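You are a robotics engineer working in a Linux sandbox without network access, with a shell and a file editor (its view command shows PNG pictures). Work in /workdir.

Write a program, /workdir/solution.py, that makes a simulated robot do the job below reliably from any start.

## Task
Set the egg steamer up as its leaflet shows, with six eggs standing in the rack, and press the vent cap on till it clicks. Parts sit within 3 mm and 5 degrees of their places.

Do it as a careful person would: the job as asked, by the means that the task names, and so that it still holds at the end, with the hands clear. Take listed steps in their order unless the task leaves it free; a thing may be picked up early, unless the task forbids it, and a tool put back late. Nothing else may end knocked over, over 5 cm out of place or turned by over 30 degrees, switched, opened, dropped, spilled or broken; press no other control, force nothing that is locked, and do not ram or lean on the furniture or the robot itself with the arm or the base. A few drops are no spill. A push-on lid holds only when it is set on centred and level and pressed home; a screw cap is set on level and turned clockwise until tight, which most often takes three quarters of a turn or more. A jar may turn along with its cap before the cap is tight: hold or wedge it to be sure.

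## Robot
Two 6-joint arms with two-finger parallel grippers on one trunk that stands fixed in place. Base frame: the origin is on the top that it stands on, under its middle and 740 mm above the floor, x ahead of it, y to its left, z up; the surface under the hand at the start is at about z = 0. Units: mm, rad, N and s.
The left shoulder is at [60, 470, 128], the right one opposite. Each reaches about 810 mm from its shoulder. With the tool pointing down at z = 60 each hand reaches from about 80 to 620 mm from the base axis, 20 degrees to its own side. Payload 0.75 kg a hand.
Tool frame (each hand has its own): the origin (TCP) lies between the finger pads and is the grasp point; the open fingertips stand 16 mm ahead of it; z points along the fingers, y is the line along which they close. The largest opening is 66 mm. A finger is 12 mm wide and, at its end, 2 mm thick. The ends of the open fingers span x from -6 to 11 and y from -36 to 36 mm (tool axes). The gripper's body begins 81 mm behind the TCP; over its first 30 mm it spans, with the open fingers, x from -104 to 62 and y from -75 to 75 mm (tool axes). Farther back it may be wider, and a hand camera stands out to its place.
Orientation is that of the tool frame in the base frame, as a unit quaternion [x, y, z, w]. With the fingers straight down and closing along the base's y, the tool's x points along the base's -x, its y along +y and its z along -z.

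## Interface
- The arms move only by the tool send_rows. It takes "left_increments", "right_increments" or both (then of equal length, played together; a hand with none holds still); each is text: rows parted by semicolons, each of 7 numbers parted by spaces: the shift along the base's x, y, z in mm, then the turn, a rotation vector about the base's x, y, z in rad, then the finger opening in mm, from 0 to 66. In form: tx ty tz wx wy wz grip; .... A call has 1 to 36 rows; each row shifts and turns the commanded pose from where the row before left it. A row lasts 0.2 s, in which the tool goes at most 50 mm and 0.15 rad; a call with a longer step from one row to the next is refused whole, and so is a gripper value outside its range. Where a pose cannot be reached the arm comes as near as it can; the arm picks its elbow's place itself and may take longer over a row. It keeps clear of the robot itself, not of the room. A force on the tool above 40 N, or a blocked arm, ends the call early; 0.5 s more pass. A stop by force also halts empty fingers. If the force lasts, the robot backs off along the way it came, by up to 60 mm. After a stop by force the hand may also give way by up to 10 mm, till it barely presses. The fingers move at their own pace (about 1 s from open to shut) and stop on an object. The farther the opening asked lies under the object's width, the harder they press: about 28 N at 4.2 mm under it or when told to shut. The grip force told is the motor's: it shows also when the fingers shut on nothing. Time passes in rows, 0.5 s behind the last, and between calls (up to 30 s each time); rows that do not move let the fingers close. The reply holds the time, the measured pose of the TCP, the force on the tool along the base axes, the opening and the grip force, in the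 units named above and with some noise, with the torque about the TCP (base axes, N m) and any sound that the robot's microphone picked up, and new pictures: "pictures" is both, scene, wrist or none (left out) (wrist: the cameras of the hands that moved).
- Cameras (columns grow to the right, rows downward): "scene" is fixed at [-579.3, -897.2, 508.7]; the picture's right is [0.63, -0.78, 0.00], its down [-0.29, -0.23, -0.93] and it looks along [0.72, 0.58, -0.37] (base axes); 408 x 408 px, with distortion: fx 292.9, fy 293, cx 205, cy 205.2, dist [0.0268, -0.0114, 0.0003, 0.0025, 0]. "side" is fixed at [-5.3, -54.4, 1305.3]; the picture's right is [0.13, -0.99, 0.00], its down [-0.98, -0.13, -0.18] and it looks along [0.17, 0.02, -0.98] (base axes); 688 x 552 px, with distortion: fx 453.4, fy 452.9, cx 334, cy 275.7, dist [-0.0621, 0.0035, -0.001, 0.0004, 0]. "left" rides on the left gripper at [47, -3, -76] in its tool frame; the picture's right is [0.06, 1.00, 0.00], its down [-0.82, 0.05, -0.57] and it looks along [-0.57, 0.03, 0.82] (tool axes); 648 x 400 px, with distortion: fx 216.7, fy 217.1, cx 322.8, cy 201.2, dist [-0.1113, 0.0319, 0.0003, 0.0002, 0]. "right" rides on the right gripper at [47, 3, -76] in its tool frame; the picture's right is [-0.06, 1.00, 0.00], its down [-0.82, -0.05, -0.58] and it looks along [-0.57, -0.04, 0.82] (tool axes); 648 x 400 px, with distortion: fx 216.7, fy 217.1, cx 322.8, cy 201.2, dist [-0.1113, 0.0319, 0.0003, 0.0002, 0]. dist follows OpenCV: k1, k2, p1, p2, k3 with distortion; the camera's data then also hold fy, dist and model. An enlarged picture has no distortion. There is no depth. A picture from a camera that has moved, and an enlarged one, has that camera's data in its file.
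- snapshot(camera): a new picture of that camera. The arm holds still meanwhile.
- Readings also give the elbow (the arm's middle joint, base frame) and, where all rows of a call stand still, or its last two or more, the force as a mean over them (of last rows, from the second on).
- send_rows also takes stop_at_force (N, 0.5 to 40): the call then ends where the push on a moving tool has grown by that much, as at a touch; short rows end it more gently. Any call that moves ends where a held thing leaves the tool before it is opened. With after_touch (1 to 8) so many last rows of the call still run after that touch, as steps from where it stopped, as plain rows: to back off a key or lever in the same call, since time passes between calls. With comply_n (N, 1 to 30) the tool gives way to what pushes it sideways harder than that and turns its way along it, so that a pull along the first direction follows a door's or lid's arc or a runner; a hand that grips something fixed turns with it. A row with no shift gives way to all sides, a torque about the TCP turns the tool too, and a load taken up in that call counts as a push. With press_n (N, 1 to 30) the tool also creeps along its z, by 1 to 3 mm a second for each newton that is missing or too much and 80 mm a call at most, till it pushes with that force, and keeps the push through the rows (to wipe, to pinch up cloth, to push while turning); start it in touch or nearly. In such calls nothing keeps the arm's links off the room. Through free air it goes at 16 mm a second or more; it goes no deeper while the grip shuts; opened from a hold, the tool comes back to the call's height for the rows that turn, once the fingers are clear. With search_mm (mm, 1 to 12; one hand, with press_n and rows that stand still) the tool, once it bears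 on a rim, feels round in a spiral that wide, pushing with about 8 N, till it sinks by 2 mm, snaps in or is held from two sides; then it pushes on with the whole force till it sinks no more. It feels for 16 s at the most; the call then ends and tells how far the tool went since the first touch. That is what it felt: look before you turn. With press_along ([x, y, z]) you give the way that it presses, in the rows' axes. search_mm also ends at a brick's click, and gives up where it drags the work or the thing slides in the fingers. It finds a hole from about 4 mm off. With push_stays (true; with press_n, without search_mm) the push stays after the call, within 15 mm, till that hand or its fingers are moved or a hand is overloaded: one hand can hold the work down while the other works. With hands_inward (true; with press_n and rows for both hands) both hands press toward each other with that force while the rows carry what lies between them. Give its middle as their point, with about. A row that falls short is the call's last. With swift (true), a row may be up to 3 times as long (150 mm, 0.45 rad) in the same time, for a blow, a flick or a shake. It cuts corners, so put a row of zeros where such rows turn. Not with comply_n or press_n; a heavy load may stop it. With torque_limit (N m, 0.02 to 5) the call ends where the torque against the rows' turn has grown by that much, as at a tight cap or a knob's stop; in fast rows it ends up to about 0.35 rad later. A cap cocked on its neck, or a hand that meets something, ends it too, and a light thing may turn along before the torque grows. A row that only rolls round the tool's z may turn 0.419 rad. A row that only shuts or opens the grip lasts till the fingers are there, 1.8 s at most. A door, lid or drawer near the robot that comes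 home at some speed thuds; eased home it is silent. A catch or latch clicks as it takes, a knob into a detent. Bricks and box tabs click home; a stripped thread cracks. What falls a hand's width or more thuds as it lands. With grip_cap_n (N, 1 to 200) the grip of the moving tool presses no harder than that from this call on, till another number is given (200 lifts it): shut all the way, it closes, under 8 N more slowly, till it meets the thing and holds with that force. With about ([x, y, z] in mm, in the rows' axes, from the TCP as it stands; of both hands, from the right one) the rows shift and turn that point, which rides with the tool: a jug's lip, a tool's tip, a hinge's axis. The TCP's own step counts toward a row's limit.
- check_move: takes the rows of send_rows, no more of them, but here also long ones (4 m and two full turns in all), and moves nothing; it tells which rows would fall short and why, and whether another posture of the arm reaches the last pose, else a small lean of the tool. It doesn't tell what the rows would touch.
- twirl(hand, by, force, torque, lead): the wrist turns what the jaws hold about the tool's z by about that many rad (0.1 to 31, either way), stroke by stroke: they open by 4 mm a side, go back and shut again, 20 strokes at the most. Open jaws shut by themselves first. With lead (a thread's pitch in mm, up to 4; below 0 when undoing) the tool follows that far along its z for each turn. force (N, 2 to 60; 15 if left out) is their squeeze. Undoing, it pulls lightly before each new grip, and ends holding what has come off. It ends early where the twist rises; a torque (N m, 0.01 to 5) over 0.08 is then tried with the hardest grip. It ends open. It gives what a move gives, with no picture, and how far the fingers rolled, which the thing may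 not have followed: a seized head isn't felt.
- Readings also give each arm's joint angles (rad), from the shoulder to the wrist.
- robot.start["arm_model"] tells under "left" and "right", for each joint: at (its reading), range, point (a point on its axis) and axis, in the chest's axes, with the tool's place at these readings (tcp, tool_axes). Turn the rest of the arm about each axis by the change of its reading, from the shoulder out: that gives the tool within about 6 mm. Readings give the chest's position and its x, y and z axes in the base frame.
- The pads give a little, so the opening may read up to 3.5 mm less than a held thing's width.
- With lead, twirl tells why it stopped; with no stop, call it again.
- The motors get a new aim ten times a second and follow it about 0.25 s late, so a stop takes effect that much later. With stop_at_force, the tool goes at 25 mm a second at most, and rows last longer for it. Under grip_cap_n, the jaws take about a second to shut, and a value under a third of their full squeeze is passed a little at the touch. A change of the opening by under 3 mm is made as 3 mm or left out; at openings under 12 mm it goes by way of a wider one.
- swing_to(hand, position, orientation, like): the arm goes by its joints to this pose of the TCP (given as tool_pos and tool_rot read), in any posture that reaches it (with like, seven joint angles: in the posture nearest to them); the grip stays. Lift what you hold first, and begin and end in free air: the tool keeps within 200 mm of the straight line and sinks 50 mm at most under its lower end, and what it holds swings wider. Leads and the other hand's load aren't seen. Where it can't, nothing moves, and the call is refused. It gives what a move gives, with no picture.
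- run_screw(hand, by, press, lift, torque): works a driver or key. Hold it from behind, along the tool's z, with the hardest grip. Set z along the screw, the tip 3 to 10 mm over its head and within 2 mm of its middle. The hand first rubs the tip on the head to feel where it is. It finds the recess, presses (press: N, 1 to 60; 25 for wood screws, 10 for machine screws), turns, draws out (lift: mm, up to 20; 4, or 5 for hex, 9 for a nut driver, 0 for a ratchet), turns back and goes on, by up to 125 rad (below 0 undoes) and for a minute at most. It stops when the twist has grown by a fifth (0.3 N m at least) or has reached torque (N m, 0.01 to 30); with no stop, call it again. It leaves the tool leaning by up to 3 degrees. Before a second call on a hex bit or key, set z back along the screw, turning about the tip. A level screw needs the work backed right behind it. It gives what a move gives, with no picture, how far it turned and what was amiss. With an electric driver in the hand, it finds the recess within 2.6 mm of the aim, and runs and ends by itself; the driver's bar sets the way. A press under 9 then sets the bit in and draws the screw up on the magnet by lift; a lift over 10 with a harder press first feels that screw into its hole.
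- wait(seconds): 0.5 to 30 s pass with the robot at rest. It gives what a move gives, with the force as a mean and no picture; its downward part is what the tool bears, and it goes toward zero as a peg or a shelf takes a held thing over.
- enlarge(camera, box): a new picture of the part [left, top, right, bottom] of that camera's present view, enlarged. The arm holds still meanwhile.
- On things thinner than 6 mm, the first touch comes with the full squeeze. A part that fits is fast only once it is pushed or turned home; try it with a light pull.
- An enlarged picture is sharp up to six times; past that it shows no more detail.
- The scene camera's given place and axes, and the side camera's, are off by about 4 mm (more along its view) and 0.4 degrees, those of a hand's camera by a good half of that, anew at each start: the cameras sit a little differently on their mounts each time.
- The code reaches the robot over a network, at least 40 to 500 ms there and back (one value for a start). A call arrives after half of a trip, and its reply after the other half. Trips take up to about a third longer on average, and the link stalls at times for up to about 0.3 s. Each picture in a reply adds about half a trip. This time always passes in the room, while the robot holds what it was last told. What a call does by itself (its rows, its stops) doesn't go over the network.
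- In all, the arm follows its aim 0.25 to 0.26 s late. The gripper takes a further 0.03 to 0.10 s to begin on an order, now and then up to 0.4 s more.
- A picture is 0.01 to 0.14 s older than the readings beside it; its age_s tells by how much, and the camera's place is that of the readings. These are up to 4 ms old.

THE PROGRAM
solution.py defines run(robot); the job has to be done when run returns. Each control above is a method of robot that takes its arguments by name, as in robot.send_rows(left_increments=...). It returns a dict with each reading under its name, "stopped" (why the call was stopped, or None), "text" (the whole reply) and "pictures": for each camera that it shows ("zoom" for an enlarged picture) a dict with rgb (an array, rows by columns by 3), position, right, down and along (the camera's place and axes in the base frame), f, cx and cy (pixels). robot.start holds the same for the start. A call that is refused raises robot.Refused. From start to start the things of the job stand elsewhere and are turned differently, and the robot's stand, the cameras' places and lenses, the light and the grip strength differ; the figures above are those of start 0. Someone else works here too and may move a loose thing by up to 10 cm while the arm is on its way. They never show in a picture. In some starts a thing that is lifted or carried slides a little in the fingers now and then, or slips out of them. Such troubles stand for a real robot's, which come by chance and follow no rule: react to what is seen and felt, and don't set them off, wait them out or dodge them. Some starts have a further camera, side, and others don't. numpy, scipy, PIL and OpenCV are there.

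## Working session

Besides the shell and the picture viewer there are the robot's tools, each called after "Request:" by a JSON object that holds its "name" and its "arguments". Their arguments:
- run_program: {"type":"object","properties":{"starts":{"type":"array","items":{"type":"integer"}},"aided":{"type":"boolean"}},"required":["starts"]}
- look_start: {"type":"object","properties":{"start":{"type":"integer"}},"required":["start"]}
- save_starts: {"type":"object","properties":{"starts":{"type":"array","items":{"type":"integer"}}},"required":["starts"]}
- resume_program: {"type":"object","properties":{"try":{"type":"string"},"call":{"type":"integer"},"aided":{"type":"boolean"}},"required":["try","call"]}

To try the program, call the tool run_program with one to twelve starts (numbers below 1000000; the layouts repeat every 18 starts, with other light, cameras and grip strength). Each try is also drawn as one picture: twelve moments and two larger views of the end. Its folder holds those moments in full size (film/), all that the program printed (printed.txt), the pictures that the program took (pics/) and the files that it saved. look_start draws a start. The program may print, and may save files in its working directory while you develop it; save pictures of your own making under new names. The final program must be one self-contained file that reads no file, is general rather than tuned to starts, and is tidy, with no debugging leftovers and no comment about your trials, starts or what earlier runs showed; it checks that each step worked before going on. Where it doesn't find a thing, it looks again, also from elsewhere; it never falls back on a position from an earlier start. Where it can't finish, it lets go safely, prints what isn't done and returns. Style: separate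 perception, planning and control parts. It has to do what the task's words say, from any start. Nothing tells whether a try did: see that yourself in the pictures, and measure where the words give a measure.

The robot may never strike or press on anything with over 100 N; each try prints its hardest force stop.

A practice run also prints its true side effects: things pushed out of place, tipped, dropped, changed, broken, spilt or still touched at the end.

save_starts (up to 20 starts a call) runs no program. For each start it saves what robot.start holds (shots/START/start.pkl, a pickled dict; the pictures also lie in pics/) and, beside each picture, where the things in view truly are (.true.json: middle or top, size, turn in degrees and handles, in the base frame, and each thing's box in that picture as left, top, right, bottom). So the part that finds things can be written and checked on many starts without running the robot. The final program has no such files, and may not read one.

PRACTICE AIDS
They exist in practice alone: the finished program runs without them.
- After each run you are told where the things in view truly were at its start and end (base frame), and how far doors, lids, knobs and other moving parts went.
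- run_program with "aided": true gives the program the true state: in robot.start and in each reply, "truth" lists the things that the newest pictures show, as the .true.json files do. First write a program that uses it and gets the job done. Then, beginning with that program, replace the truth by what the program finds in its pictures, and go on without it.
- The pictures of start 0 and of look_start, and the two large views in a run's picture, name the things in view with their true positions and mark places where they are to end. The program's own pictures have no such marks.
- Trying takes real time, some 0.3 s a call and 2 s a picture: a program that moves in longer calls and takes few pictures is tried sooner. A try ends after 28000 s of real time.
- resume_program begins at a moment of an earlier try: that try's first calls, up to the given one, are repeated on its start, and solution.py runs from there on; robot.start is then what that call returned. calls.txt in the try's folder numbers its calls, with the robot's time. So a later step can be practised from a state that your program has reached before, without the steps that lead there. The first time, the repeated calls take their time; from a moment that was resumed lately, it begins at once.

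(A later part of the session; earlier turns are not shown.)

Request:
{"name": "run_program", "arguments": {"starts": [101,202,303,404,505,1006,2007,30008], "aided": true}}

```text
start 101: the program ran to its end; ended at 967 s after 460 calls; force stops 0; side effects: none; picture: runs/038_start101/film.png
truly, at the start (base frame, mm): steamer base middle [240.0, -23.0, 26.0], turned -114.0 degrees; water dish middle [194.0, 244.0, 10.0], turned -18.0 degrees; egg rack middle [416.0, 228.0, 17.0], turned -97.0 degrees; clear collar middle [211.0, -290.0, 30.0], turned -54.0 degrees; upper tier middle [445.0, -240.0, 18.0], turned -89.0 degrees; omelette cup middle [433.0, -397.0, 13.0], turned -68.0 degrees; omelette cup middle [206.0, -501.0, 13.0], turned -21.0 degrees; steamer lid middle [451.0, 12.0, 32.0], turned -89.0 degrees; white egg middle [270.0, 444.0, 36.0], turned 2.0 degrees; white egg middle [329.0, 446.0, 36.0], turned 2.0 degrees; white egg middle [509.0, 428.0, 28.0], turned -44.0 degrees; white egg middle [48.0, 282.0, 28.0], turned 89.0 degrees; white egg middle [331.0, 388.0, 36.0], turned 2.0 degrees; white egg middle [390.0, 391.0, 36.0], turned 2.0 degrees; vent cap middle [347.0, -491.0, 8.0], turned 124.0 degrees; steamer leaflet middle [638.0, -97.0, 133.0], turned -90.0 degrees
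truly, at the end (base frame, mm): steamer base middle [240.0, -23.0, 26.0], turned -114.0 degrees; water dish middle [241.0, -24.0, 31.0], turned -114.0 degrees; egg rack middle [241.0, -24.0, 60.0], turned -114.0 degrees; clear collar middle [241.0, -24.0, 73.0], turned -114.0 degrees; upper tier middle [241.0, -24.0, 114.0], turned 66.0 degrees; omelette cup middle [261.0, 21.0, 113.0], turned -2.0 degrees; omelette cup middle [220.0, -70.0, 113.0], turned 106.0 degrees; steamer lid middle [242.0, -24.0, 139.0], turned -115.0 degrees; white egg middle [268.0, -35.0, 63.0], turned -8.0 degrees; white egg middle [239.0, 42.0, 63.0], turned -96.0 degrees; white egg middle [292.0, 19.0, 63.0], turned -67.0 degrees; white egg middle [191.0, -66.0, 63.0], turned 51.0 degrees; white egg middle [215.0, -12.0, 63.0], turned -156.0 degrees; white egg middle [244.0, -89.0, 62.0], turned -173.0 degrees; vent cap middle [242.0, -24.0, 169.0], turned -111.0 degrees; whipper bowl middle [280.0, 695.0, 38.0], turned -90.0 degrees
OPT {'noside': True}
The steamer is set up and its vent cap has clicked.
cpu 192 t 967 calls 460

start 202: the program ran to its end; ended at 1244 s after 476 calls; force stops 0; side effects: none; picture: runs/038_start202/film.png
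truly, at the start (base frame, mm): steamer base middle [243.0, 3.0, 26.0], turned -163.0 degrees; water dish middle [85.0, 216.0, 10.0], turned 172.0 degrees; egg rack middle [427.0, 234.0, 17.0], turned -98.0 degrees; clear collar middle [197.0, -274.0, 30.0], turned -137.0 degrees; upper tier middle [443.0, -261.0, 18.0], turned -89.0 degrees; omelette cup middle [281.0, -518.0, 13.0], turned -56.0 degrees; omelette cup middle [572.0, -479.0, 13.0], turned 95.0 degrees; steamer lid middle [455.0, 0.0, 32.0], turned -90.0 degrees; white egg middle [290.0, 285.0, 28.0], turned -38.0 degrees; white egg middle [332.0, 443.0, 36.0], turned -1.0 degrees; white egg middle [493.0, 402.0, 28.0], turned -167.0 degrees; white egg middle [273.0, 386.0, 36.0], turned -1.0 degrees; white egg middle [82.0, 345.0, 28.0], turned -14.0 degrees; white egg middle [391.0, 385.0, 36.0], turned -1.0 degrees; vent cap middle [407.0, -423.0, 8.0], turned -126.0 degrees; wooden egg stand middle [332.0, 414.0, 11.0], turned -1.0 degrees
truly, at the end (base frame, mm): steamer base middle [243.0, 3.0, 26.0], turned -163.0 degrees; water dish middle [243.0, 0.0, 31.0], turned -163.0 degrees; egg rack middle [243.0, 1.0, 60.0], turned 17.0 degrees; clear collar middle [243.0, 0.0, 73.0], turned -163.0 degrees; upper tier middle [243.0, -1.0, 114.0], turned 17.0 degrees; omelette cup middle [195.0, -15.0, 113.0], turned -39.0 degrees; omelette cup middle [291.0, 14.0, 113.0], turned 162.0 degrees; steamer lid middle [242.0, 0.0, 139.0], turned 18.0 degrees; white egg middle [195.0, -44.0, 62.0], turned -19.0 degrees; white egg middle [251.0, -27.0, 61.0], turned -103.0 degrees; white egg middle [234.0, 29.0, 62.0], turned 77.0 degrees; white egg middle [178.0, 11.0, 61.0], turned -13.0 degrees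; white egg middle [308.0, -9.0, 61.0], turned -103.0 degrees; white egg middle [291.0, 46.0, 62.0], turned -103.0 degrees; vent cap middle [242.0, 0.0, 169.0], turned -109.0 degrees; whipper bowl middle [280.0, 695.0, 38.0], turned -90.0 degrees
OPT {'noside': True}
Trying again, as the egg rack is not where it was seen.
Trying again, as the egg was not plainly standing where it was seen.
The steamer is set up and its vent cap has clicked.
cpu 195 t 1243 calls 476

start 303: the program ran to its end; ended at 1047 s after 521 calls; force stops 0; side effects: none; picture: runs/038_start303/film.png
truly, at the start (base frame, mm): steamer base middle [236.0, -114.0, 26.0], turned -91.0 degrees; water dish middle [267.0, 122.0, 10.0], turned -81.0 degrees; egg rack middle [449.0, 146.0, 17.0], turned -94.0 degrees; clear collar middle [238.0, -369.0, 30.0], turned 119.0 degrees; upper tier middle [441.0, -342.0, 18.0], turned -86.0 degrees; omelette cup middle [184.0, -584.0, 13.0], turned 174.0 degrees; omelette cup middle [450.0, -545.0, 13.0], turned 67.0 degrees; steamer lid middle [431.0, -91.0, 32.0], turned -86.0 degrees; white egg middle [281.0, 354.0, 36.0], turned 0.0 degrees; white egg middle [528.0, 321.0, 28.0], turned -31.0 degrees; white egg middle [399.0, 354.0, 36.0], turned 0.0 degrees; white egg middle [144.0, 299.0, 28.0], turned -67.0 degrees; white egg middle [91.0, 125.0, 28.0], turned 120.0 degrees; white egg middle [399.0, 296.0, 36.0], turned 0.0 degrees; vent cap middle [312.0, -526.0, 8.0], turned -54.0 degrees; wooden egg stand middle [340.0, 325.0, 11.0], turned 0.0 degrees
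truly, at the end (base frame, mm): steamer base middle [236.0, -114.0, 26.0], turned -91.0 degrees; water dish middle [239.0, -114.0, 31.0], turned -91.0 degrees; egg rack middle [238.0, -114.0, 60.0], turned -91.0 degrees; clear collar middle [238.0, -115.0, 73.0], turned -91.0 degrees; upper tier middle [238.0, -114.0, 114.0], turned -91.0 degrees; omelette cup middle [239.0, -64.0, 113.0], turned -111.0 degrees; omelette cup middle [237.0, -164.0, 113.0], turned 143.0 degrees; steamer lid middle [238.0, -115.0, 139.0], turned -91.0 degrees; white egg middle [210.0, -55.0, 62.0], turned -1.0 degrees; white egg middle [267.0, -115.0, 61.0], turned -61.0 degrees; white egg middle [268.0, -56.0, 63.0], turned 103.0 degrees; white egg middle [266.0, -174.0, 61.0], turned 179.0 degrees; white egg middle [208.0, -173.0, 62.0], turned 29.0 degrees; white egg middle [209.0, -114.0, 61.0], turned -151.0 degrees; vent cap middle [238.0, -115.0, 169.0], turned 18.0 degrees; whipper base middle [298.0, 800.0, 72.0], turned -90.0 degrees
OPT {'noside': True}
Trying again, as the left hand was stopped in row 5 (left hand): the held thing left the tool; the commanded pose is now the measured one.
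Trying again, as the egg was not plainly standing where it was seen.
The steamer is set up and its vent cap has clicked.
cpu 214 t 1047 calls 521

start 404: the program ran to its end; ended at 795 s after 350 calls; force stops 0; side effects: none; picture: runs/038_start404/film.png
truly, at the start (base frame, mm): steamer base middle [258.0, -31.0, 26.0], turned -4.0 degrees; water dish middle [209.0, 147.0, 10.0], turned -2.0 degrees; egg rack middle [414.0, 197.0, 17.0], turned -94.0 degrees; clear collar middle [165.0, -245.0, 30.0], turned 12.0 degrees; upper tier middle [421.0, -351.0, 18.0], turned -88.0 degrees; omelette cup middle [259.0, -405.0, 13.0], turned -102.0 degrees; omelette cup middle [358.0, -537.0, 13.0], turned -66.0 degrees; steamer lid middle [455.0, -50.0, 32.0], turned -90.0 degrees; white egg middle [94.0, 338.0, 28.0], turned -43.0 degrees; white egg middle [350.0, 425.0, 36.0], turned -2.0 degrees; white egg middle [409.0, 423.0, 36.0], turned -2.0 degrees; white egg middle [199.0, 299.0, 28.0], turned -55.0 degrees; white egg middle [522.0, 340.0, 28.0], turned -112.0 degrees; white egg middle [407.0, 365.0, 36.0], turned -2.0 degrees; vent cap middle [581.0, -481.0, 8.0], turned -31.0 degrees; steamer leaflet middle [639.0, -50.0, 133.0], turned -90.0 degrees
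truly, at the end (base frame, mm): steamer base middle [258.0, -31.0, 26.0], turned -4.0 degrees; water dish middle [259.0, -29.0, 31.0], turned -4.0 degrees; egg rack middle [258.0, -27.0, 60.0], turned -4.0 degrees; clear collar middle [165.0, -245.0, 30.0], turned 12.0 degrees; upper tier middle [421.0, -351.0, 18.0], turned -88.0 degrees; omelette cup middle [259.0, -405.0, 13.0], turned -102.0 degrees; omelette cup middle [358.0, -537.0, 13.0], turned -66.0 degrees; steamer lid middle [455.0, -50.0, 32.0], turned -90.0 degrees; white egg middle [260.0, 1.0, 62.0], turned -59.0 degrees; white egg middle [255.0, -56.0, 63.0], turned 130.0 degrees; white egg middle [314.0, -61.0, 62.0], turned -65.0 degrees; white egg middle [201.0, 6.0, 61.0], turned 26.0 degrees; white egg middle [319.0, -3.0, 62.0], turned -131.0 degrees; white egg middle [197.0, -52.0, 62.0], turned -126.0 degrees; vent cap middle [581.0, -481.0, 8.0], turned -31.0 degrees; whipper base middle [298.0, 850.0, 72.0], turned -90.0 degrees
OPT {'drop': ['egg'], 'most': 2, 'seed': 1, 'below': 20, 'late': 3, 'skip': ['clear collar', 'upper tier', 'omelette cup', 'lid', 'vent cap']}
Trying again, as the right hand was stopped in row 9 (right hand): the held thing left the tool; the commanded pose is now the measured one.
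Trying again, as the test let go.
Trying again, as the egg was not plainly standing where it was seen.
Trying again, as the test let go.
Trying again, as the egg was not plainly standing where it was seen.
The steamer is set up and its vent cap has clicked.
cpu 180 t 795 calls 350

start 505: the program ran to its end; ended at 353 s after 111 calls; force stops 0; side effects: none; picture: runs/038_start505/film.png
truly, at the start (base frame, mm): steamer base middle [237.0, 13.0, 26.0], turned -92.0 degrees; water dish middle [286.0, 246.0, 10.0], turned -92.0 degrees; egg rack middle [425.0, 235.0, 17.0], turned -92.0 degrees; clear collar middle [223.0, -231.0, 30.0], turned -88.0 degrees; upper tier middle [406.0, -229.0, 18.0], turned -78.0 degrees; omelette cup middle [181.0, -396.0, 13.0], turned -82.0 degrees; omelette cup middle [466.0, -451.0, 13.0], turned 142.0 degrees; steamer lid middle [438.0, 12.0, 32.0], turned -78.0 degrees; white egg middle [285.0, 447.0, 36.0], turned 4.0 degrees; white egg middle [38.0, 164.0, 28.0], turned 124.0 degrees; white egg middle [553.0, 410.0, 28.0], turned 1.0 degrees; white egg middle [116.0, 297.0, 28.0], turned -125.0 degrees; white egg middle [348.0, 394.0, 36.0], turned 4.0 degrees; white egg middle [407.0, 399.0, 36.0], turned 4.0 degrees; vent cap middle [359.0, -440.0, 8.0], turned -170.0 degrees; steamer leaflet middle [637.0, 4.0, 133.0], turned -90.0 degrees
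truly, at the end (base frame, mm): steamer base middle [237.0, 13.0, 26.0], turned -92.0 degrees; water dish middle [240.0, 14.0, 31.0], turned -92.0 degrees; egg rack middle [425.0, 235.0, 17.0], turned -92.0 degrees; clear collar middle [223.0, -231.0, 30.0], turned -88.0 degrees; upper tier middle [406.0, -229.0, 18.0], turned -78.0 degrees; omelette cup middle [181.0, -396.0, 13.0], turned -82.0 degrees; omelette cup middle [466.0, -451.0, 13.0], turned 142.0 degrees; steamer lid middle [438.0, 12.0, 32.0], turned -78.0 degrees; white egg middle [285.0, 447.0, 36.0], turned 4.0 degrees; white egg middle [38.0, 164.0, 28.0], turned 124.0 degrees; white egg middle [553.0, 410.0, 28.0], turned 1.0 degrees; white egg middle [116.0, 297.0, 28.0], turned -125.0 degrees; white egg middle [348.0, 394.0, 36.0], turned 4.0 degrees; white egg middle [407.0, 399.0, 36.0], turned 4.0 degrees; vent cap middle [359.0, -440.0, 8.0], turned -170.0 degrees; whipper bowl middle [280.0, 695.0, 38.0], turned -90.0 degrees
OPT {'drop': ['egg'], 'most': 2, 'seed': 2, 'below': 20, 'late': 5, 'skip': ['clear collar', 'upper tier', 'omelette cup', 'lid', 'vent cap']}
Trying again, as the water dish is not in its place.
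Trying again, as no way was found to take the water dish.
Trying again, as no way was found to take the water dish.
Trying again, as no way was found to take the water dish.
Trying again, as no way was found to take the water dish.
Trying again, as no way was found to take the water dish.
Trying again, as no way was found to take the water dish.
Trying again, as no way was found to take the water dish.
Trying again, as no way was found to take the water dish.
Trying again, as no way was found to take the water dish.
Trying again, as no way was found to take the water dish.
Trying again, as no way was found to take the water dish.
Trying again, as no way was found to take the water dish.
Trying again, as no way was found to take the water dish.
Trying again, as no way was found to take the water dish.
Trying again, as no way was found to take the water dish.
Stopped, as the water dish could not be set in its place. Not done: water dish, egg rack, egg, egg, egg, egg, egg, egg.
cpu 159 t 353 calls 111

start 1006: the program ran to its end; ended at 1263 s after 544 calls; force stops 0; side effects: steamer egg2 broken; picture: runs/038_start1006/film.png
truly, at the start (base frame, mm): steamer base middle [263.0, -46.0, 26.0], turned -95.0 degrees; water dish middle [286.0, 200.0, 10.0], turned -91.0 degrees; egg rack middle [443.0, 200.0, 17.0], turned -90.0 degrees; clear collar middle [220.0, -301.0, 30.0], turned 93.0 degrees; upper tier middle [432.0, -297.0, 18.0], turned -99.0 degrees; omelette cup middle [204.0, -509.0, 13.0], turned -63.0 degrees; omelette cup middle [337.0, -521.0, 13.0], turned 129.0 degrees; steamer lid middle [440.0, -40.0, 32.0], turned -87.0 degrees; white egg middle [65.0, 281.0, 28.0], turned -135.0 degrees; white egg middle [339.0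, 399.0, 36.0], turned 0.0 degrees; white egg middle [398.0, 399.0, 36.0], turned 0.0 degrees; white egg middle [482.0, 368.0, 28.0], turned -63.0 degrees; white egg middle [340.0, 341.0, 36.0], turned 0.0 degrees; white egg middle [171.0, 302.0, 28.0], turned -95.0 degrees; vent cap middle [463.0, -550.0, 8.0], turned -107.0 degrees; steamer leaflet middle [639.0, -50.0, 133.0], turned -90.0 degrees
truly, at the end (base frame, mm): steamer base middle [263.0, -46.0, 26.0], turned -95.0 degrees; water dish middle [266.0, -46.0, 31.0], turned 85.0 degrees; egg rack middle [264.0, -45.0, 60.0], turned -94.0 degrees; clear collar middle [220.0, -301.0, 30.0], turned 93.0 degrees; upper tier middle [432.0, -297.0, 18.0], turned -99.0 degrees; omelette cup middle [204.0, -509.0, 13.0], turned -63.0 degrees; omelette cup middle [337.0, -521.0, 13.0], turned 129.0 degrees; steamer lid middle [440.0, -40.0, 32.0], turned -87.0 degrees; white egg middle [289.0, -106.0, 63.0], turned 101.0 degrees; white egg middle [293.0, -47.0, 63.0], turned -170.0 degrees; white egg middle [-8551.0, 2597.0, -60740.0], turned -111.0 degrees; white egg middle [240.0, 16.0, 62.0], turned -127.0 degrees; white egg middle [235.0, -43.0, 63.0], turned -139.0 degrees; white egg middle [231.0, -102.0, 62.0], turned -157.0 degrees; vent cap middle [463.0, -550.0, 8.0], turned -107.0 degrees; whipper bowl middle [280.0, 645.0, 38.0], turned -90.0 degrees
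OPT {'drop': ['egg'], 'most': 2, 'seed': 3, 'below': 20, 'late': 6, 'skip': ['clear collar', 'upper tier', 'omelette cup', 'lid', 'vent cap']}
Trying again, as the test let go.
Trying again, as the egg was not plainly standing where it was seen.
Trying again, as the egg was not plainly standing where it was seen.
Trying again, as the egg was not plainly standing where it was seen.
Trying again, as the egg was not plainly standing where it was seen.
Stopped, as no egg was found. Not done: egg.
cpu 520 t 1263 calls 544

start 2007: the program ran to its end; ended at 643 s after 294 calls; force stops 0; side effects: none; picture: runs/038_start2007/film.png
truly, at the start (base frame, mm): steamer base middle [193.0, 57.0, 26.0], turned 176.0 degrees; water dish middle [228.0, 263.0, 10.0], turned -93.0 degrees; egg rack middle [384.0, 267.0, 17.0], turned -91.0 degrees; clear collar middle [128.0, -211.0, 30.0], turned 16.0 degrees; upper tier middle [385.0, -211.0, 18.0], turned -92.0 degrees; omelette cup middle [187.0, -373.0, 13.0], turned 17.0 degrees; omelette cup middle [255.0, -486.0, 13.0], turned -93.0 degrees; steamer lid middle [410.0, 27.0, 32.0], turned -91.0 degrees; white egg middle [14.0, 330.0, 28.0], turned -162.0 degrees; white egg middle [255.0, 518.0, 36.0], turned 7.0 degrees; white egg middle [313.0, 526.0, 36.0], turned 7.0 degrees; white egg middle [16.0, 180.0, 28.0], turned -110.0 degrees; white egg middle [573.0, 422.0, 28.0], turned 42.0 degrees; white egg middle [94.0, 281.0, 28.0], turned 92.0 degrees; vent cap middle [354.0, -414.0, 8.0], turned 31.0 degrees; steamer leaflet middle [589.0, 50.0, 133.0], turned -90.0 degrees
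truly, at the end (base frame, mm): steamer base middle [193.0, 57.0, 26.0], turned 176.0 degrees; water dish middle [193.0, 54.0, 31.0], turned -4.0 degrees; egg rack middle [192.0, 54.0, 60.0], turned -4.0 degrees; clear collar middle [192.0, 54.0, 73.0], turned -4.0 degrees; upper tier middle [192.0, 53.0, 114.0], turned -4.0 degrees; omelette cup middle [142.0, 57.0, 113.0], turned -171.0 degrees; omelette cup middle [242.0, 49.0, 113.0], turned -8.0 degrees; steamer lid middle [192.0, 54.0, 139.0], turned 176.0 degrees; white egg middle [14.0, 330.0, 28.0], turned -162.0 degrees; white egg middle [255.0, 518.0, 36.0], turned 7.0 degrees; white egg middle [313.0, 526.0, 36.0], turned 7.0 degrees; white egg middle [16.0, 180.0, 28.0], turned -110.0 degrees; white egg middle [94.0, 281.0, 28.0], turned 92.0 degrees; vent cap middle [192.0, 54.0, 169.0], turned -123.0 degrees; whipper bowl middle [230.0, 745.0, 38.0], turned -90.0 degrees; small gear middle [195.0, 625.0, 8.0], turned 90.0 degrees
OPT {'drop': ['omelette cup', 'vent cap'], 'most': 2, 'seed': 1, 'below': 60, 'skip': ['egg']}
Trying again, as the egg rack is not in its place.
Trying again, as the test let go.
Trying again, as the test let go.
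The steamer is set up and its vent cap has clicked.
cpu 122 t 643 calls 294

start 30008: the program ran to its end; ended at 531 s after 270 calls; force stops 0; side effects: none; picture: runs/038_start30008/film.png
truly, at the start (base frame, mm): steamer base middle [231.0, -202.0, 26.0], turned 84.0 degrees; water dish middle [211.0, 10.0, 10.0], turned 0.0 degrees; egg rack middle [446.0, 18.0, 17.0], turned -83.0 degrees; clear collar middle [252.0, -451.0, 30.0], turned -81.0 degrees; upper tier middle [448.0, -449.0, 18.0], turned -92.0 degrees; omelette cup middle [138.0, -646.0, 13.0], turned 92.0 degrees; omelette cup middle [289.0, -665.0, 13.0], turned 80.0 degrees; steamer lid middle [447.0, -217.0, 32.0], turned -93.0 degrees; white egg middle [282.0, 267.0, 36.0], turned 2.0 degrees; white egg middle [516.0, 221.0, 28.0], turned 161.0 degrees; white egg middle [400.0, 271.0, 36.0], turned 2.0 degrees; white egg middle [284.0, 209.0, 36.0], turned 2.0 degrees; white egg middle [95.0, 206.0, 28.0], turned 58.0 degrees; white egg middle [402.0, 213.0, 36.0], turned 2.0 degrees; vent cap middle [436.0, -690.0, 8.0], turned -175.0 degrees; funnel middle [425.0, 407.0, 61.0], turned -90.0 degrees
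truly, at the end (base frame, mm): steamer base middle [231.0, -202.0, 26.0], turned 84.0 degrees; water dish middle [228.0, -202.0, 31.0], turned 84.0 degrees; egg rack middle [228.0, -202.0, 60.0], turned -96.0 degrees; clear collar middle [228.0, -202.0, 73.0], turned 84.0 degrees; upper tier middle [227.0, -203.0, 114.0], turned -96.0 degrees; omelette cup middle [233.0, -153.0, 113.0], turned 175.0 degrees; omelette cup middle [222.0, -252.0, 113.0], turned 133.0 degrees; steamer lid middle [227.0, -203.0, 139.0], turned -95.0 degrees; white egg middle [282.0, 267.0, 36.0], turned 2.0 degrees; white egg middle [516.0, 221.0, 28.0], turned 161.0 degrees; white egg middle [400.0, 271.0, 36.0], turned 2.0 degrees; white egg middle [284.0, 209.0, 36.0], turned 2.0 degrees; white egg middle [95.0, 206.0, 28.0], turned 58.0 degrees; white egg middle [402.0, 213.0, 36.0], turned 2.0 degrees; vent cap middle [227.0, -203.0, 169.0], turned -89.0 degrees; whipper base middle [298.0, 700.0, 72.0], turned -90.0 degrees
OPT {'drop': ['egg rack', 'upper tier', 'lid'], 'most': 3, 'seed': 1, 'below': 999, 'skip': ['egg']}
Trying again, as the egg rack is not in its place.
Trying again, as the omelette cup is not where it was seen.
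The steamer is set up and its vent cap has clicked.
cpu 103 t 531 calls 270
```

```bash
cd /workdir; wc -l src/*; grep -nE "PLAN|LOW|Trying|OFF|STANCE|DROP|ADJUST|SEATED|SLIDE" runs/038_start505/dev.txt | cut -c1-200 | head -40; cat runs/038_start505/printed.txt | head -30
```

```text
   122 src/00_geometry.py
   304 src/10_models.py
   199 src/20_fitting.py
   138 src/22_finding.py
   315 src/25_world.py
   254 src/30_eyes.py
   559 src/40_planning.py
   165 src/50_control.py
   473 src/60_job.py
  2529 total
61:  18|  13  PLAN water dish [281. 246.   0.] left cost 13.8 tilt 0.24 
153:  52| 150  OFF water dish [-0.1 -1.1  2.3] [1.2 5.3] lean 1.9 yaw -0.1
154:  52| 150 Trying again, as the water dish is not in its place.
155:  53| 155 Trying again, as no way was found to take the water dish.
167:  57| 164 Trying again, as no way was found to take the water dish.
179:  61| 176 Trying again, as no way was found to take the water dish.
191:  65| 190 Trying again, as no way was found to take the water dish.
203:  69| 203 Trying again, as no way was found to take the water dish.
215:  73| 217 Trying again, as no way was found to take the water dish.
227:  77| 228 Trying again, as no way was found to take the water dish.
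239:  81| 242 Trying again, as no way was found to take the water dish.
251:  85| 255 Trying again, as no way was found to take the water dish.
263:  89| 268 Trying again, as no way was found to take the water dish.
275:  93| 280 Trying again, as no way was found to take the water dish.
287:  97| 295 Trying again, as no way was found to take the water dish.
299: 101| 308 Trying again, as no way was found to take the water dish.
311: 105| 322 Trying again, as no way was found to take the water dish.
323: 109| 334 Trying again, as no way was found to take the water dish.
OPT {'drop': ['egg'], 'most': 2, 'seed': 2, 'below': 20, 'late': 5, 'skip': ['clear collar', 'upper tier', 'omelette cup', 'lid', 'vent cap']}
Trying again, as the water dish is not in its place.
Trying again, as no way was found to take the water dish.
Trying again, as no way was found to take the water dish.
Trying again, as no way was found to take the water dish.
Trying again, as no way was found to take the water dish.
Trying again, as no way was found to take the water dish.
Trying again, as no way was found to take the water dish.
Trying again, as no way was found to take the water dish.
Trying again, as no way was found to take the water dish.
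Trying again, as no way was found to take the water dish.
Trying again, as no way was found to take the water dish.
Trying again, as no way was found to take the water dish.
Trying again, as no way was found to take the water dish.
Trying again, as no way was found to take the water dish.
Trying again, as no way was found to take the water dish.
Trying again, as no way was found to take the water dish.
Stopped, as the water dish could not be set in its place. Not done: water dish, egg rack, egg, egg, egg, egg, egg, egg.
cpu 159 t 353 calls 111
```

```bash
cd /workdir; cat src/60_job.py
```

```text
# =============================================================================
# The job
# =============================================================================

class GiveUp(Exception):
    """The job cannot be finished."""


@dataclass(frozen=True)
class Step:
    """One part to be set on another, at a spot in that one's frame."""
    kind: Kind
    support: Kind
    spot: tuple
    tolerance: tuple = (1.9, 2.2)   # sideways and up: a part farther off is set again


STEPS = (
    Step(DISH, BASE, (0, 0, 21.3), (3.0, 4.5)),
    Step(RACK, BASE, (0, 0, 43.0), (0.9, 2.2)),     # the collar has to fit round it
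    *(Step(EGG, RACK, (*hole, 15.6), (2.4, 5.0)) for hole in RACK_HOLES),
    Step(COLLAR, BASE, (0, 0, 43.0), (1.9, 1.8)),
    Step(TIER, COLLAR, (0, 0, 53.3), (1.9, 4.0)),
    *(Step(CUP, TIER, (*hole, 3.8), (2.2, 2.4)) for hole in TIER_HOLES),
    Step(LID, TIER, (0, 0, 11.0), (1.9, 2.6)),
    Step(CAP, LID, (0, 0, 53.6)),
)


class Arms:
    """Lets one hand at a time, `hand`, work over the table while the other is parked."""

    def __init__(self, hands, world, planner):
        self.hands, self.world, self.planner = hands, world, planner
        self.out = list(self.hands.values())
        self.hand = self.out[0]

    def travel(self, goal):
        self.hand.follow(self.planner.route(self.hand.name, goal), 30 if self.world.held() else 44)

    def view(self, point, height, yaw=0.0, tilt=0.0):
        self.travel(self.planner.viewpoint(self.hand.name, point, height, yaw, tilt))

    def withdraw(self):
        """Rise from among the parts with empty fingers, and let them open on the next move."""
        tool = self.hand.arm.tool()
        self.hand.straight(self.planner.raised(self.hand.name, tool, 45), 12)
        self.hand.opening = 66.0

    def park(self, but=None):
        for hand in [hand for hand in self.out if hand.name != but]:
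            self.hand = hand
            self.travel(self.planner.parking(hand.name))
            self.out.remove(hand)

    def use(self, name):
        self.park(but=name)
        self.hand = self.hands[name]
        self.out = [self.hand]
        return self.hand


class Search:
    """Looks round for parts, from the likeliest place to everywhere."""

    SCORES = (0.55, 0.45)       # what counts as found, in the first round and in the last
    STEAMER_SCORES = (0.48, 0.38)

    def __init__(self, world, eyes, planner, arms):
        self.world, self.eyes, self.planner, self.arms = world, eyes, planner, arms
        self.lead = None        # where something was last seen
        self.calibrated = set()

    def _view(self, hand, point, height, yaw=0.0, tilt=0.0):
        self.arms.use(hand)
        self.arms.view(point, height, yaw, tilt)
        picture = self.eyes.snapshot(hand)
        self.eyes.take_bearings(picture)
        return picture

    def _pictures(self, height, lead=None):
        """One set of pictures after the other, which in the end cover the table."""
        if lead is not None:
            yield [self._view(self.arms.hand.name, lead * (1, 1, 0), 300 + height)]
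        self.arms.park()
        yield self.eyes.overview()
        for hand, point in self.planner.scan_points(np.zeros(3) if lead is None else lead):
            yield [self._view(hand, point, 370)]

    def calibrate(self, hand):
        """Learn an arm's errors, once, by looking at the large parts from several postures."""
        if hand in self.calibrated:
            return
        side = np.sign(self.world.arms[hand].linkage.shoulder[1])
        large = [thing.pose()[:3, 3] for thing in self.world.things if not thing.kind.round]
        middle = np.mean(large, 0) * (1, 1, 0) + (0, 130 * side, 0)
        for height, yaw, tilt in ((340, 0.0, 0.35), (300, 1.1 * side, 0.1), (290, -0.9 * side, 0.2)):
            self.eyes.discover_stand([self._view(hand, middle, height, yaw, tilt)])
        self.calibrated.add(hand)

    def survey(self):
        """Look until every part has been seen or the whole table has been looked at."""
        for pictures in self._pictures(0):
            self.eyes.discover(pictures, self.SCORES[0])
            if all(len(self.world.all_of(kind)) == kind.count for kind in PARTS):
                return

    def loose(self, kind, height=0.0):
        """The loose parts of a kind; missing ones are looked for on the table and at `height`."""
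        wanted = kind.count if self.lead is not None else len(self.world.seated(kind)) + 1
        for score in self.SCORES:
            pictures, self.lead = self._pictures(height, self.lead), None
            while len(self.world.all_of(kind)) < wanted and (batch := next(pictures, None)) is not None:
                self.eyes.discover(batch, score, {0.0, height})
        if not self.world.loose(kind):
            raise GiveUp("no %s was found" % kind.name)
        return self.world.loose(kind)

    def steamer(self):
        """Find the steamer again after it may have been moved."""
        lead = self.world.all_of(BASE)[0].pose()[:3, 3]
        if not any(self.eyes.rediscover_steamer(pictures, score)
                   for score in self.STEAMER_SCORES for pictures in self._pictures(100, lead)):
            raise GiveUp("the steamer was not found again")
        for seated, loose in itertools.product(self.world.steamer()[1:], self.world.things[:]):
            if loose in self.world.loose(seated.kind) and distance(loose.pose(), seated.pose()) < 15:
                self.world.forget(loose)    # it was that seated part, seen after the move

    def stance(self, egg):
        """(pose, doubt) of an egg as it shows from two sides, or None if it does not show."""
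        guesses, hand = self.eyes.possible_stances(egg), self.arms.hand.name
        views = self.planner.slanting_views(hand, egg.pose()[:3, 3])
        for tool in views:
            self.arms.travel(tool)
            guesses = self.eyes.narrow_stances(self.eyes.look(hand, [egg]), egg, guesses) or guesses
        return guesses[0][1:] if guesses[0][0] > 0.58 * len(views) else None

    def lose(self, thing):
        self.lead = thing.pose()[:3, 3]
        self.world.forget(thing)


class Job:
    """Works through the leaflet's steps, checking each and trying again where it failed."""

    MOST_TRIES = 16
    CAP_FORCE = 30.0
    EGG_LEAN = 0.08

    def __init__(self, robot):
        self.world = World(robot.start)
        self.eyes = Eyes(robot, self.world)
        hands = {name: Hand(robot, self.world, name) for name in self.world.arms}
        self.planner = Planner(self.world, self.eyes.clutter,
                               lambda name, *path: hands[name].may_follow(*path))
        self.arms = Arms(hands, self.world, self.planner)
        self.search = Search(self.world, self.eyes, self.planner, self.arms)
        self.tries, self.placings = Counter(), Counter()
        self.off_place = set()      # seated parts that are to be slid into place
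        self.studied = set()        # loose eggs that have been looked at from two sides
        self.surveyed = self.steamer_lost = self.clicked = False

    # ---- the state of the work

    def seat_of(self, step):
        spot = np.array(step.spot, float)
        if step.kind is COLLAR:     # midway in the groove between the base's wall and the rack
            spot[:2] = self.world.all_of(RACK)[0].local[:2, 3] / 2
        return Seat(self.world.all_of(step.support)[0], pose(origin=spot))

    def part_at(self, step):
        return next((thing for thing in self.world.seated(step.kind)
                     if distance(thing.local, pose(origin=step.spot)) < 15), None)

    def open_steps(self):
        return [step for step in STEPS if self.part_at(step) in (None, *self.off_place)]

    def next_step(self):
        """The first open step.

        Of like steps, one whose place has a part lying on it comes first, else the
        farthest, so that no part is carried over its like.
        """
        first = self.open_steps()[0]
        loose = [thing.pose() for thing in self.world.loose(first.kind)]
        if first.kind.count == 1 or not loose:
            return first
        seats = {step: self.seat_of(step).pose() for step in self.open_steps() if step.kind is first.kind}
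        gaps = {step: min(distance(frame, seat) for frame in loose) for step, seat in seats.items()}
        if min(gaps.values()) < 2 * first.kind.radius:
            return min(gaps, key=gaps.get)
        middle = self.seat_of(first).support.pose()
        toward = (max(loose, key=lambda frame: distance(frame, middle)) - middle)[:2, 3]
        return min(seats, key=lambda step: seats[step][:2, 3] @ toward)

    def sits_well(self, thing, leeway):
        """Whether a part is in one of its places; more is allowed the oftener it has been set."""
        if thing.kind is CAP:
            return self.clicked
        return any((self.seat_of(step).misfit(thing) - 0.3 * max(0, self.placings[step] - 1)
                    < np.multiply(step.tolerance, leeway)).all()
                   for step in STEPS if step.kind is thing.kind)

    def judge(self, thing, leeway=1.0):
        """Mark a part that sits badly to be slid into place, or count it as loose again."""
        self.off_place.discard(thing)
        if self.sits_well(thing, leeway):
            return
        if thing.kind in SLIDING_GRIPS and distance(thing.local, pose()) < 8 and lean(thing.local) < 0.1:
            self.off_place.add(thing)
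        else:
            self.world.restart(thing, thing.pose(), spread(1.5, 1, 0.01, 0.015))

    # ---- looking

    def sight_steamer(self, picture):
        if not self.eyes.follow_steamer(picture):
            self.steamer_lost = True
            raise Mishap("the steamer is not where it was")

    def sight_load(self, thing, support=None):
        """Check that a part is still held, and measure it together with what it is to go on."""
        hand, grip = self.arms.hand, GRIPS[thing.kind]
        if not hand.holds(thing.kind):
            raise Mishap("the %s is no longer held" % thing.kind.name)
        picture = self.eyes.look(hand.name, [thing, support or thing])
        self.world.loosen(thing, grip.doubt(thing.local, 0.4, 0.2 * grip.play))
        self.eyes.update(picture, thing, grip.doubt(thing.local, 4, grip.slip, across=0.12), gain=0.15)
        if support:
            self.sight_steamer(picture)

    def study(self, egg, allowed_lean=-1.0):
        """Find out how an egg stands; if it leans more than is allowed, it is to be picked as it is."""
        stance = self.search.stance(egg)
        if stance and lean(stance[0]) > allowed_lean:
            self.world.restart(egg, *stance)
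            self.studied.add(egg)
        elif not stance and not egg.support:
            self.eyes.let_downs.append((EGG, egg.pose()))
            self.search.lose(egg)

    def inspect(self, step):
        """Look at the parts of the kind just set, and at what may have been pushed with them."""
        support, astray = self.seat_of(step).support, spread(6, 5, 0.08, 0.06)
        middle = support.pose()[:3, 3] + (step.spot[2] + step.kind.top) * UP
        if step.kind is EGG:
            self.study(self.part_at(step), self.EGG_LEAN + 0.02 * max(0, self.placings[step] - 1))
        unseen = self.world.seated(step.kind)
        for yaw in (0.0, 1.2):
            self.arms.view(middle, middle[2] + 165, yaw)
            picture = self.eyes.look(self.arms.hand.name, unseen + self.world.all_of(BASE))
            self.sight_steamer(picture)
            if step.kind in (CUP, CAP):
                self.eyes.update(picture, support, astray)
            unseen = [thing for thing in unseen if not self.eyes.update(picture, thing, astray)]
            if not unseen:
                break
        for thing in self.world.seated(step.kind):
            if thing in unseen and not self.clicked:
                self.search.lose(thing)
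            else:
                self.judge(thing)
        if step.kind in (EGG, CUP, CAP):
            self.judge(support, leeway=1.6)
        if step in self.open_steps():
            if step.kind is COLLAR:
                self.judge(self.world.all_of(RACK)[0])
            raise Mishap("the %s is not in its place" % step.kind.name)

    # ---- picking and placing

    def sight_loose(self, thing, first):
        """Look closely at a part that is about to be picked."""
        picture = self.eyes.look(self.arms.hand.name, [thing])
        if first and thing.kind is EGG and thing not in self.studied:
            if not self.eyes.stands_upright(picture, thing):
                self.study(thing)
                raise Mishap("the egg was not plainly standing where it was seen")
        if not self.eyes.confirm(picture, thing, first):
            self.search.lose(thing)
            raise Mishap("the %s is not where it was seen" % thing.kind.name)

    def pick(self, thing, plan):
        hand, grip = self.arms.hand, GRIPS[thing.kind]
        self.arms.travel(self.planner.hover(hand.name, thing.pose() @ plan.grasp))
        self.sight_loose(thing, first=True)
        hand.set_fingers(plan.opening)
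        tool = thing.pose() @ plan.grasp
        height = thing.points()[:, 2].max() + 6 - apply(tool, FINGERTIP)[2]
        hand.straight(self.planner.raised(hand.name, tool, height), 20)
        self.sight_loose(thing, first=False)
        self.planner.bad_grasps.append(tool)
        hand.settle(thing.pose() @ plan.grasp, 1.2, 1.5, tries=3)
        hand.set_fingers(0, grip.force)
        self.studied.discard(thing)
        if not hand.holds(thing.kind):
            hand.set_fingers(plan.opening)
            raise Mishap("the fingers did not close on the %s as they should" % thing.kind.name)
        self.planner.bad_grasps.pop()
        local = grip.hanging(hand.arm.tool(), thing.pose())
        self.world.restart(thing, local, grip.doubt(local, 1.5, grip.play), holder=hand.arm)
        hand.straight(shifted(hand.arm.tool(), (15 if thing.kind.round else 35) * UP), 10)
        self.sight_load(thing)

    def carry(self, thing, seats):
        """Bring the held part over one of the seats; returns that, and the height for letting go."""
        hand = self.arms.hand
        for _ in range(3):
            held_as, chosen = thing.local, self.planner.setting_down(hand.name, thing, seats)
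            if not chosen:
                raise Mishap("the %s cannot be set down as it is held" % thing.kind.name)
            seat, drop = chosen
            goal = shifted(seat.pose() @ inverse(held_as), drop * UP)
            low_way = thing.kind.round and self.planner.low_route(hand.name, thing, shifted(goal, 24 * UP))
            if low_way:
                hand.follow(low_way, 16)
            else:
                self.arms.travel(self.planner.raised(hand.name, goal, 68))
            self.sight_load(thing, seat.support)
            if np.linalg.norm((thing.local - held_as)[:3, 3]) < 3.5 or not thing.kind.round:
                break
        return seat, drop

    def lower(self, thing, seats):
        """Bring the held part down to one of the seats, and return that seat."""
        hand = self.arms.hand
        seat, drop = self.carry(thing, seats)

        def goal(height):
            return shifted(seat.pose() @ inverse(thing.local), (drop + height) * UP)

        for _ in range(4):
            hand.straight(goal(16))
            self.sight_load(thing, seat.support)
            hand.settle(goal(0), 0.5, 1.3, tries=4, pace=8, point=thing.local[:3, 3])
            self.world.jostle()
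            self.sight_load(thing, seat.support)
            if not seat.final or (seat.misfit(thing, drop) < (0.8, 2.0)).all():
                return seat
        if (seat.misfit(thing, drop) > (3.0, 6.0)).any():
            raise Mishap("the %s could not be brought over its place" % thing.kind.name)
        return seat

    def release(self, thing, seat):
        self.arms.hand.set_fingers(GRIPS[thing.kind].release)
        self.let_lie(thing, seat)

    def let_lie(self, thing, seat):
        doubt = spread(1.5, 1, min(0.03, 1 / thing.kind.half_size[1]), 0.015)
        self.world.restart(thing, seat.local, doubt, support=seat.support)
        self.arms.withdraw()

    def put_aside(self, thing):
        """Free the hand after a mishap: put the part on the table, if it is still held."""
        hand = self.arms.hand
        self.steamer_lost = True    # it may have been pushed
        if hand.holds(thing.kind):
            spots = self.planner.free_spots(thing, {hand.name})
            if self.planner.setting_down(hand.name, thing, spots):
                self.release(thing, self.lower(thing, spots))
                return
            self.arms.travel(self.planner.laying_down(hand.name, thing, spots))
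        self.search.lose(thing)
        hand.set_fingers(GRIPS[thing.kind].release)
        self.arms.withdraw()

    # ---- the steps

    def advance(self, step):
        """Bring a part to its place, or to where the other hand can take it there."""
        seat = self.seat_of(step)
        things = self.search.loose(step.kind, seat.pose()[2, 3] + step.kind.bottom)
        nearest = min(things, key=lambda thing: distance(thing.pose(), seat.pose()))
        if distance(nearest.pose(), seat.support.pose()) < seat.support.kind.radius:
            things = [nearest]      # it is in the way of any other
        thing, plan = self.planner.next_move(things, seat, self.arms.hand.name)
        if not plan:
            if step.kind is EGG and nearest not in self.studied:
                self.arms.use(self.planner.nearest_hand(nearest.pose()))
                self.study(nearest)
            else:
                self.search.lose(nearest)
            raise Mishap("no way was found to take the " + step.kind.name)
        self.search.calibrate(plan.hand)
        hand = self.arms.use(plan.hand)
        self.pick(thing, plan)
        seat = self.lower(thing, [plan.seat])
        if seat.support and step.kind is COLLAR:
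            hand.bed_in(shifted(seat.pose() @ inverse(thing.local), -0.5 * UP))
        if seat.support and step.kind is CAP:
            self.clicked = hand.press(self.CAP_FORCE)
        self.release(thing, seat)
        if seat.support:
            self.placings[step] += seat.final
            self.inspect(step)
        else:
            self.planner.relays[thing] += 1

    def adjust(self, step):
        """Slide a part that lies a little off its place, without lifting it."""
        thing, grip = self.part_at(step), SLIDING_GRIPS[step.kind]
        plan = self.planner.sliding(thing, self.seat_of(step), self.arms.hand.name)
        if plan:
            self.search.calibrate(plan.hand)
            hand = self.arms.use(plan.hand)
            self.arms.travel(self.planner.raised(hand.name, thing.pose() @ plan.grasp, 70))
            hand.set_fingers(plan.opening)
            self.sight_steamer(self.eyes.look(hand.name, self.world.steamer()))
            hand.settle(thing.pose() @ plan.grasp, 0.6, 1.5, tries=4, pace=10)
            try:
                hand.set_fingers(0, grip.force)
                goal = plan.seat.pose() @ plan.grasp
                hand.drag(shifted(goal, (hand.arm.tool() - goal)[2, 3] * UP))
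                if step.kind is COLLAR:
                    hand.bed_in(shifted(goal, -0.5 * UP))
            finally:
                hand.set_fingers(grip.release)
            self.world.jostle()
            self.let_lie(thing, plan.seat)
        self.placings[step] += 1
        self.inspect(step)

    def attempt(self, step):
        """Do whatever is needed next on the way to a step."""
        if not self.surveyed:
            self.search.survey()
            self.search.loose(BASE)
            self.surveyed = True
        if self.world.held():
            self.put_aside(self.world.held())
        if self.steamer_lost:
            self.search.steamer()
            self.steamer_lost = False
        if self.part_at(step):
            self.adjust(step)
        else:
            self.advance(step)

    def work(self):
        for hand in self.world.arms:
            self.world.sight_fingers(self.eyes.lenses[hand])
        while self.open_steps():
            step = self.next_step()
            self.tries[step] += 1
            if self.tries[step] > self.MOST_TRIES:
                raise GiveUp("the %s could not be set in its place" % step.kind.name)
            try:
                self.attempt(step)
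            except Mishap as mishap:
                print("Trying again, as %s." % mishap)
                if not self.world.held():
                    with contextlib.suppress(Mishap):
                        self.arms.withdraw()

    def leave(self):
        """Put down whatever is held and take the hands away."""
        for _ in range(3):
            with contextlib.suppress(Mishap):
                if self.world.held():
                    self.put_aside(self.world.held())
                self.arms.park()
                return


def run(robot):
    job = Job(robot)
    try:
        job.work()
        print("The steamer is set up and its vent cap has clicked.")
    except GiveUp as reason:
        missing = [step.kind.name for step in job.open_steps()]
        print("Stopped, as %s. Not done: %s." % (reason, ", ".join(missing)))
    job.leave()
```

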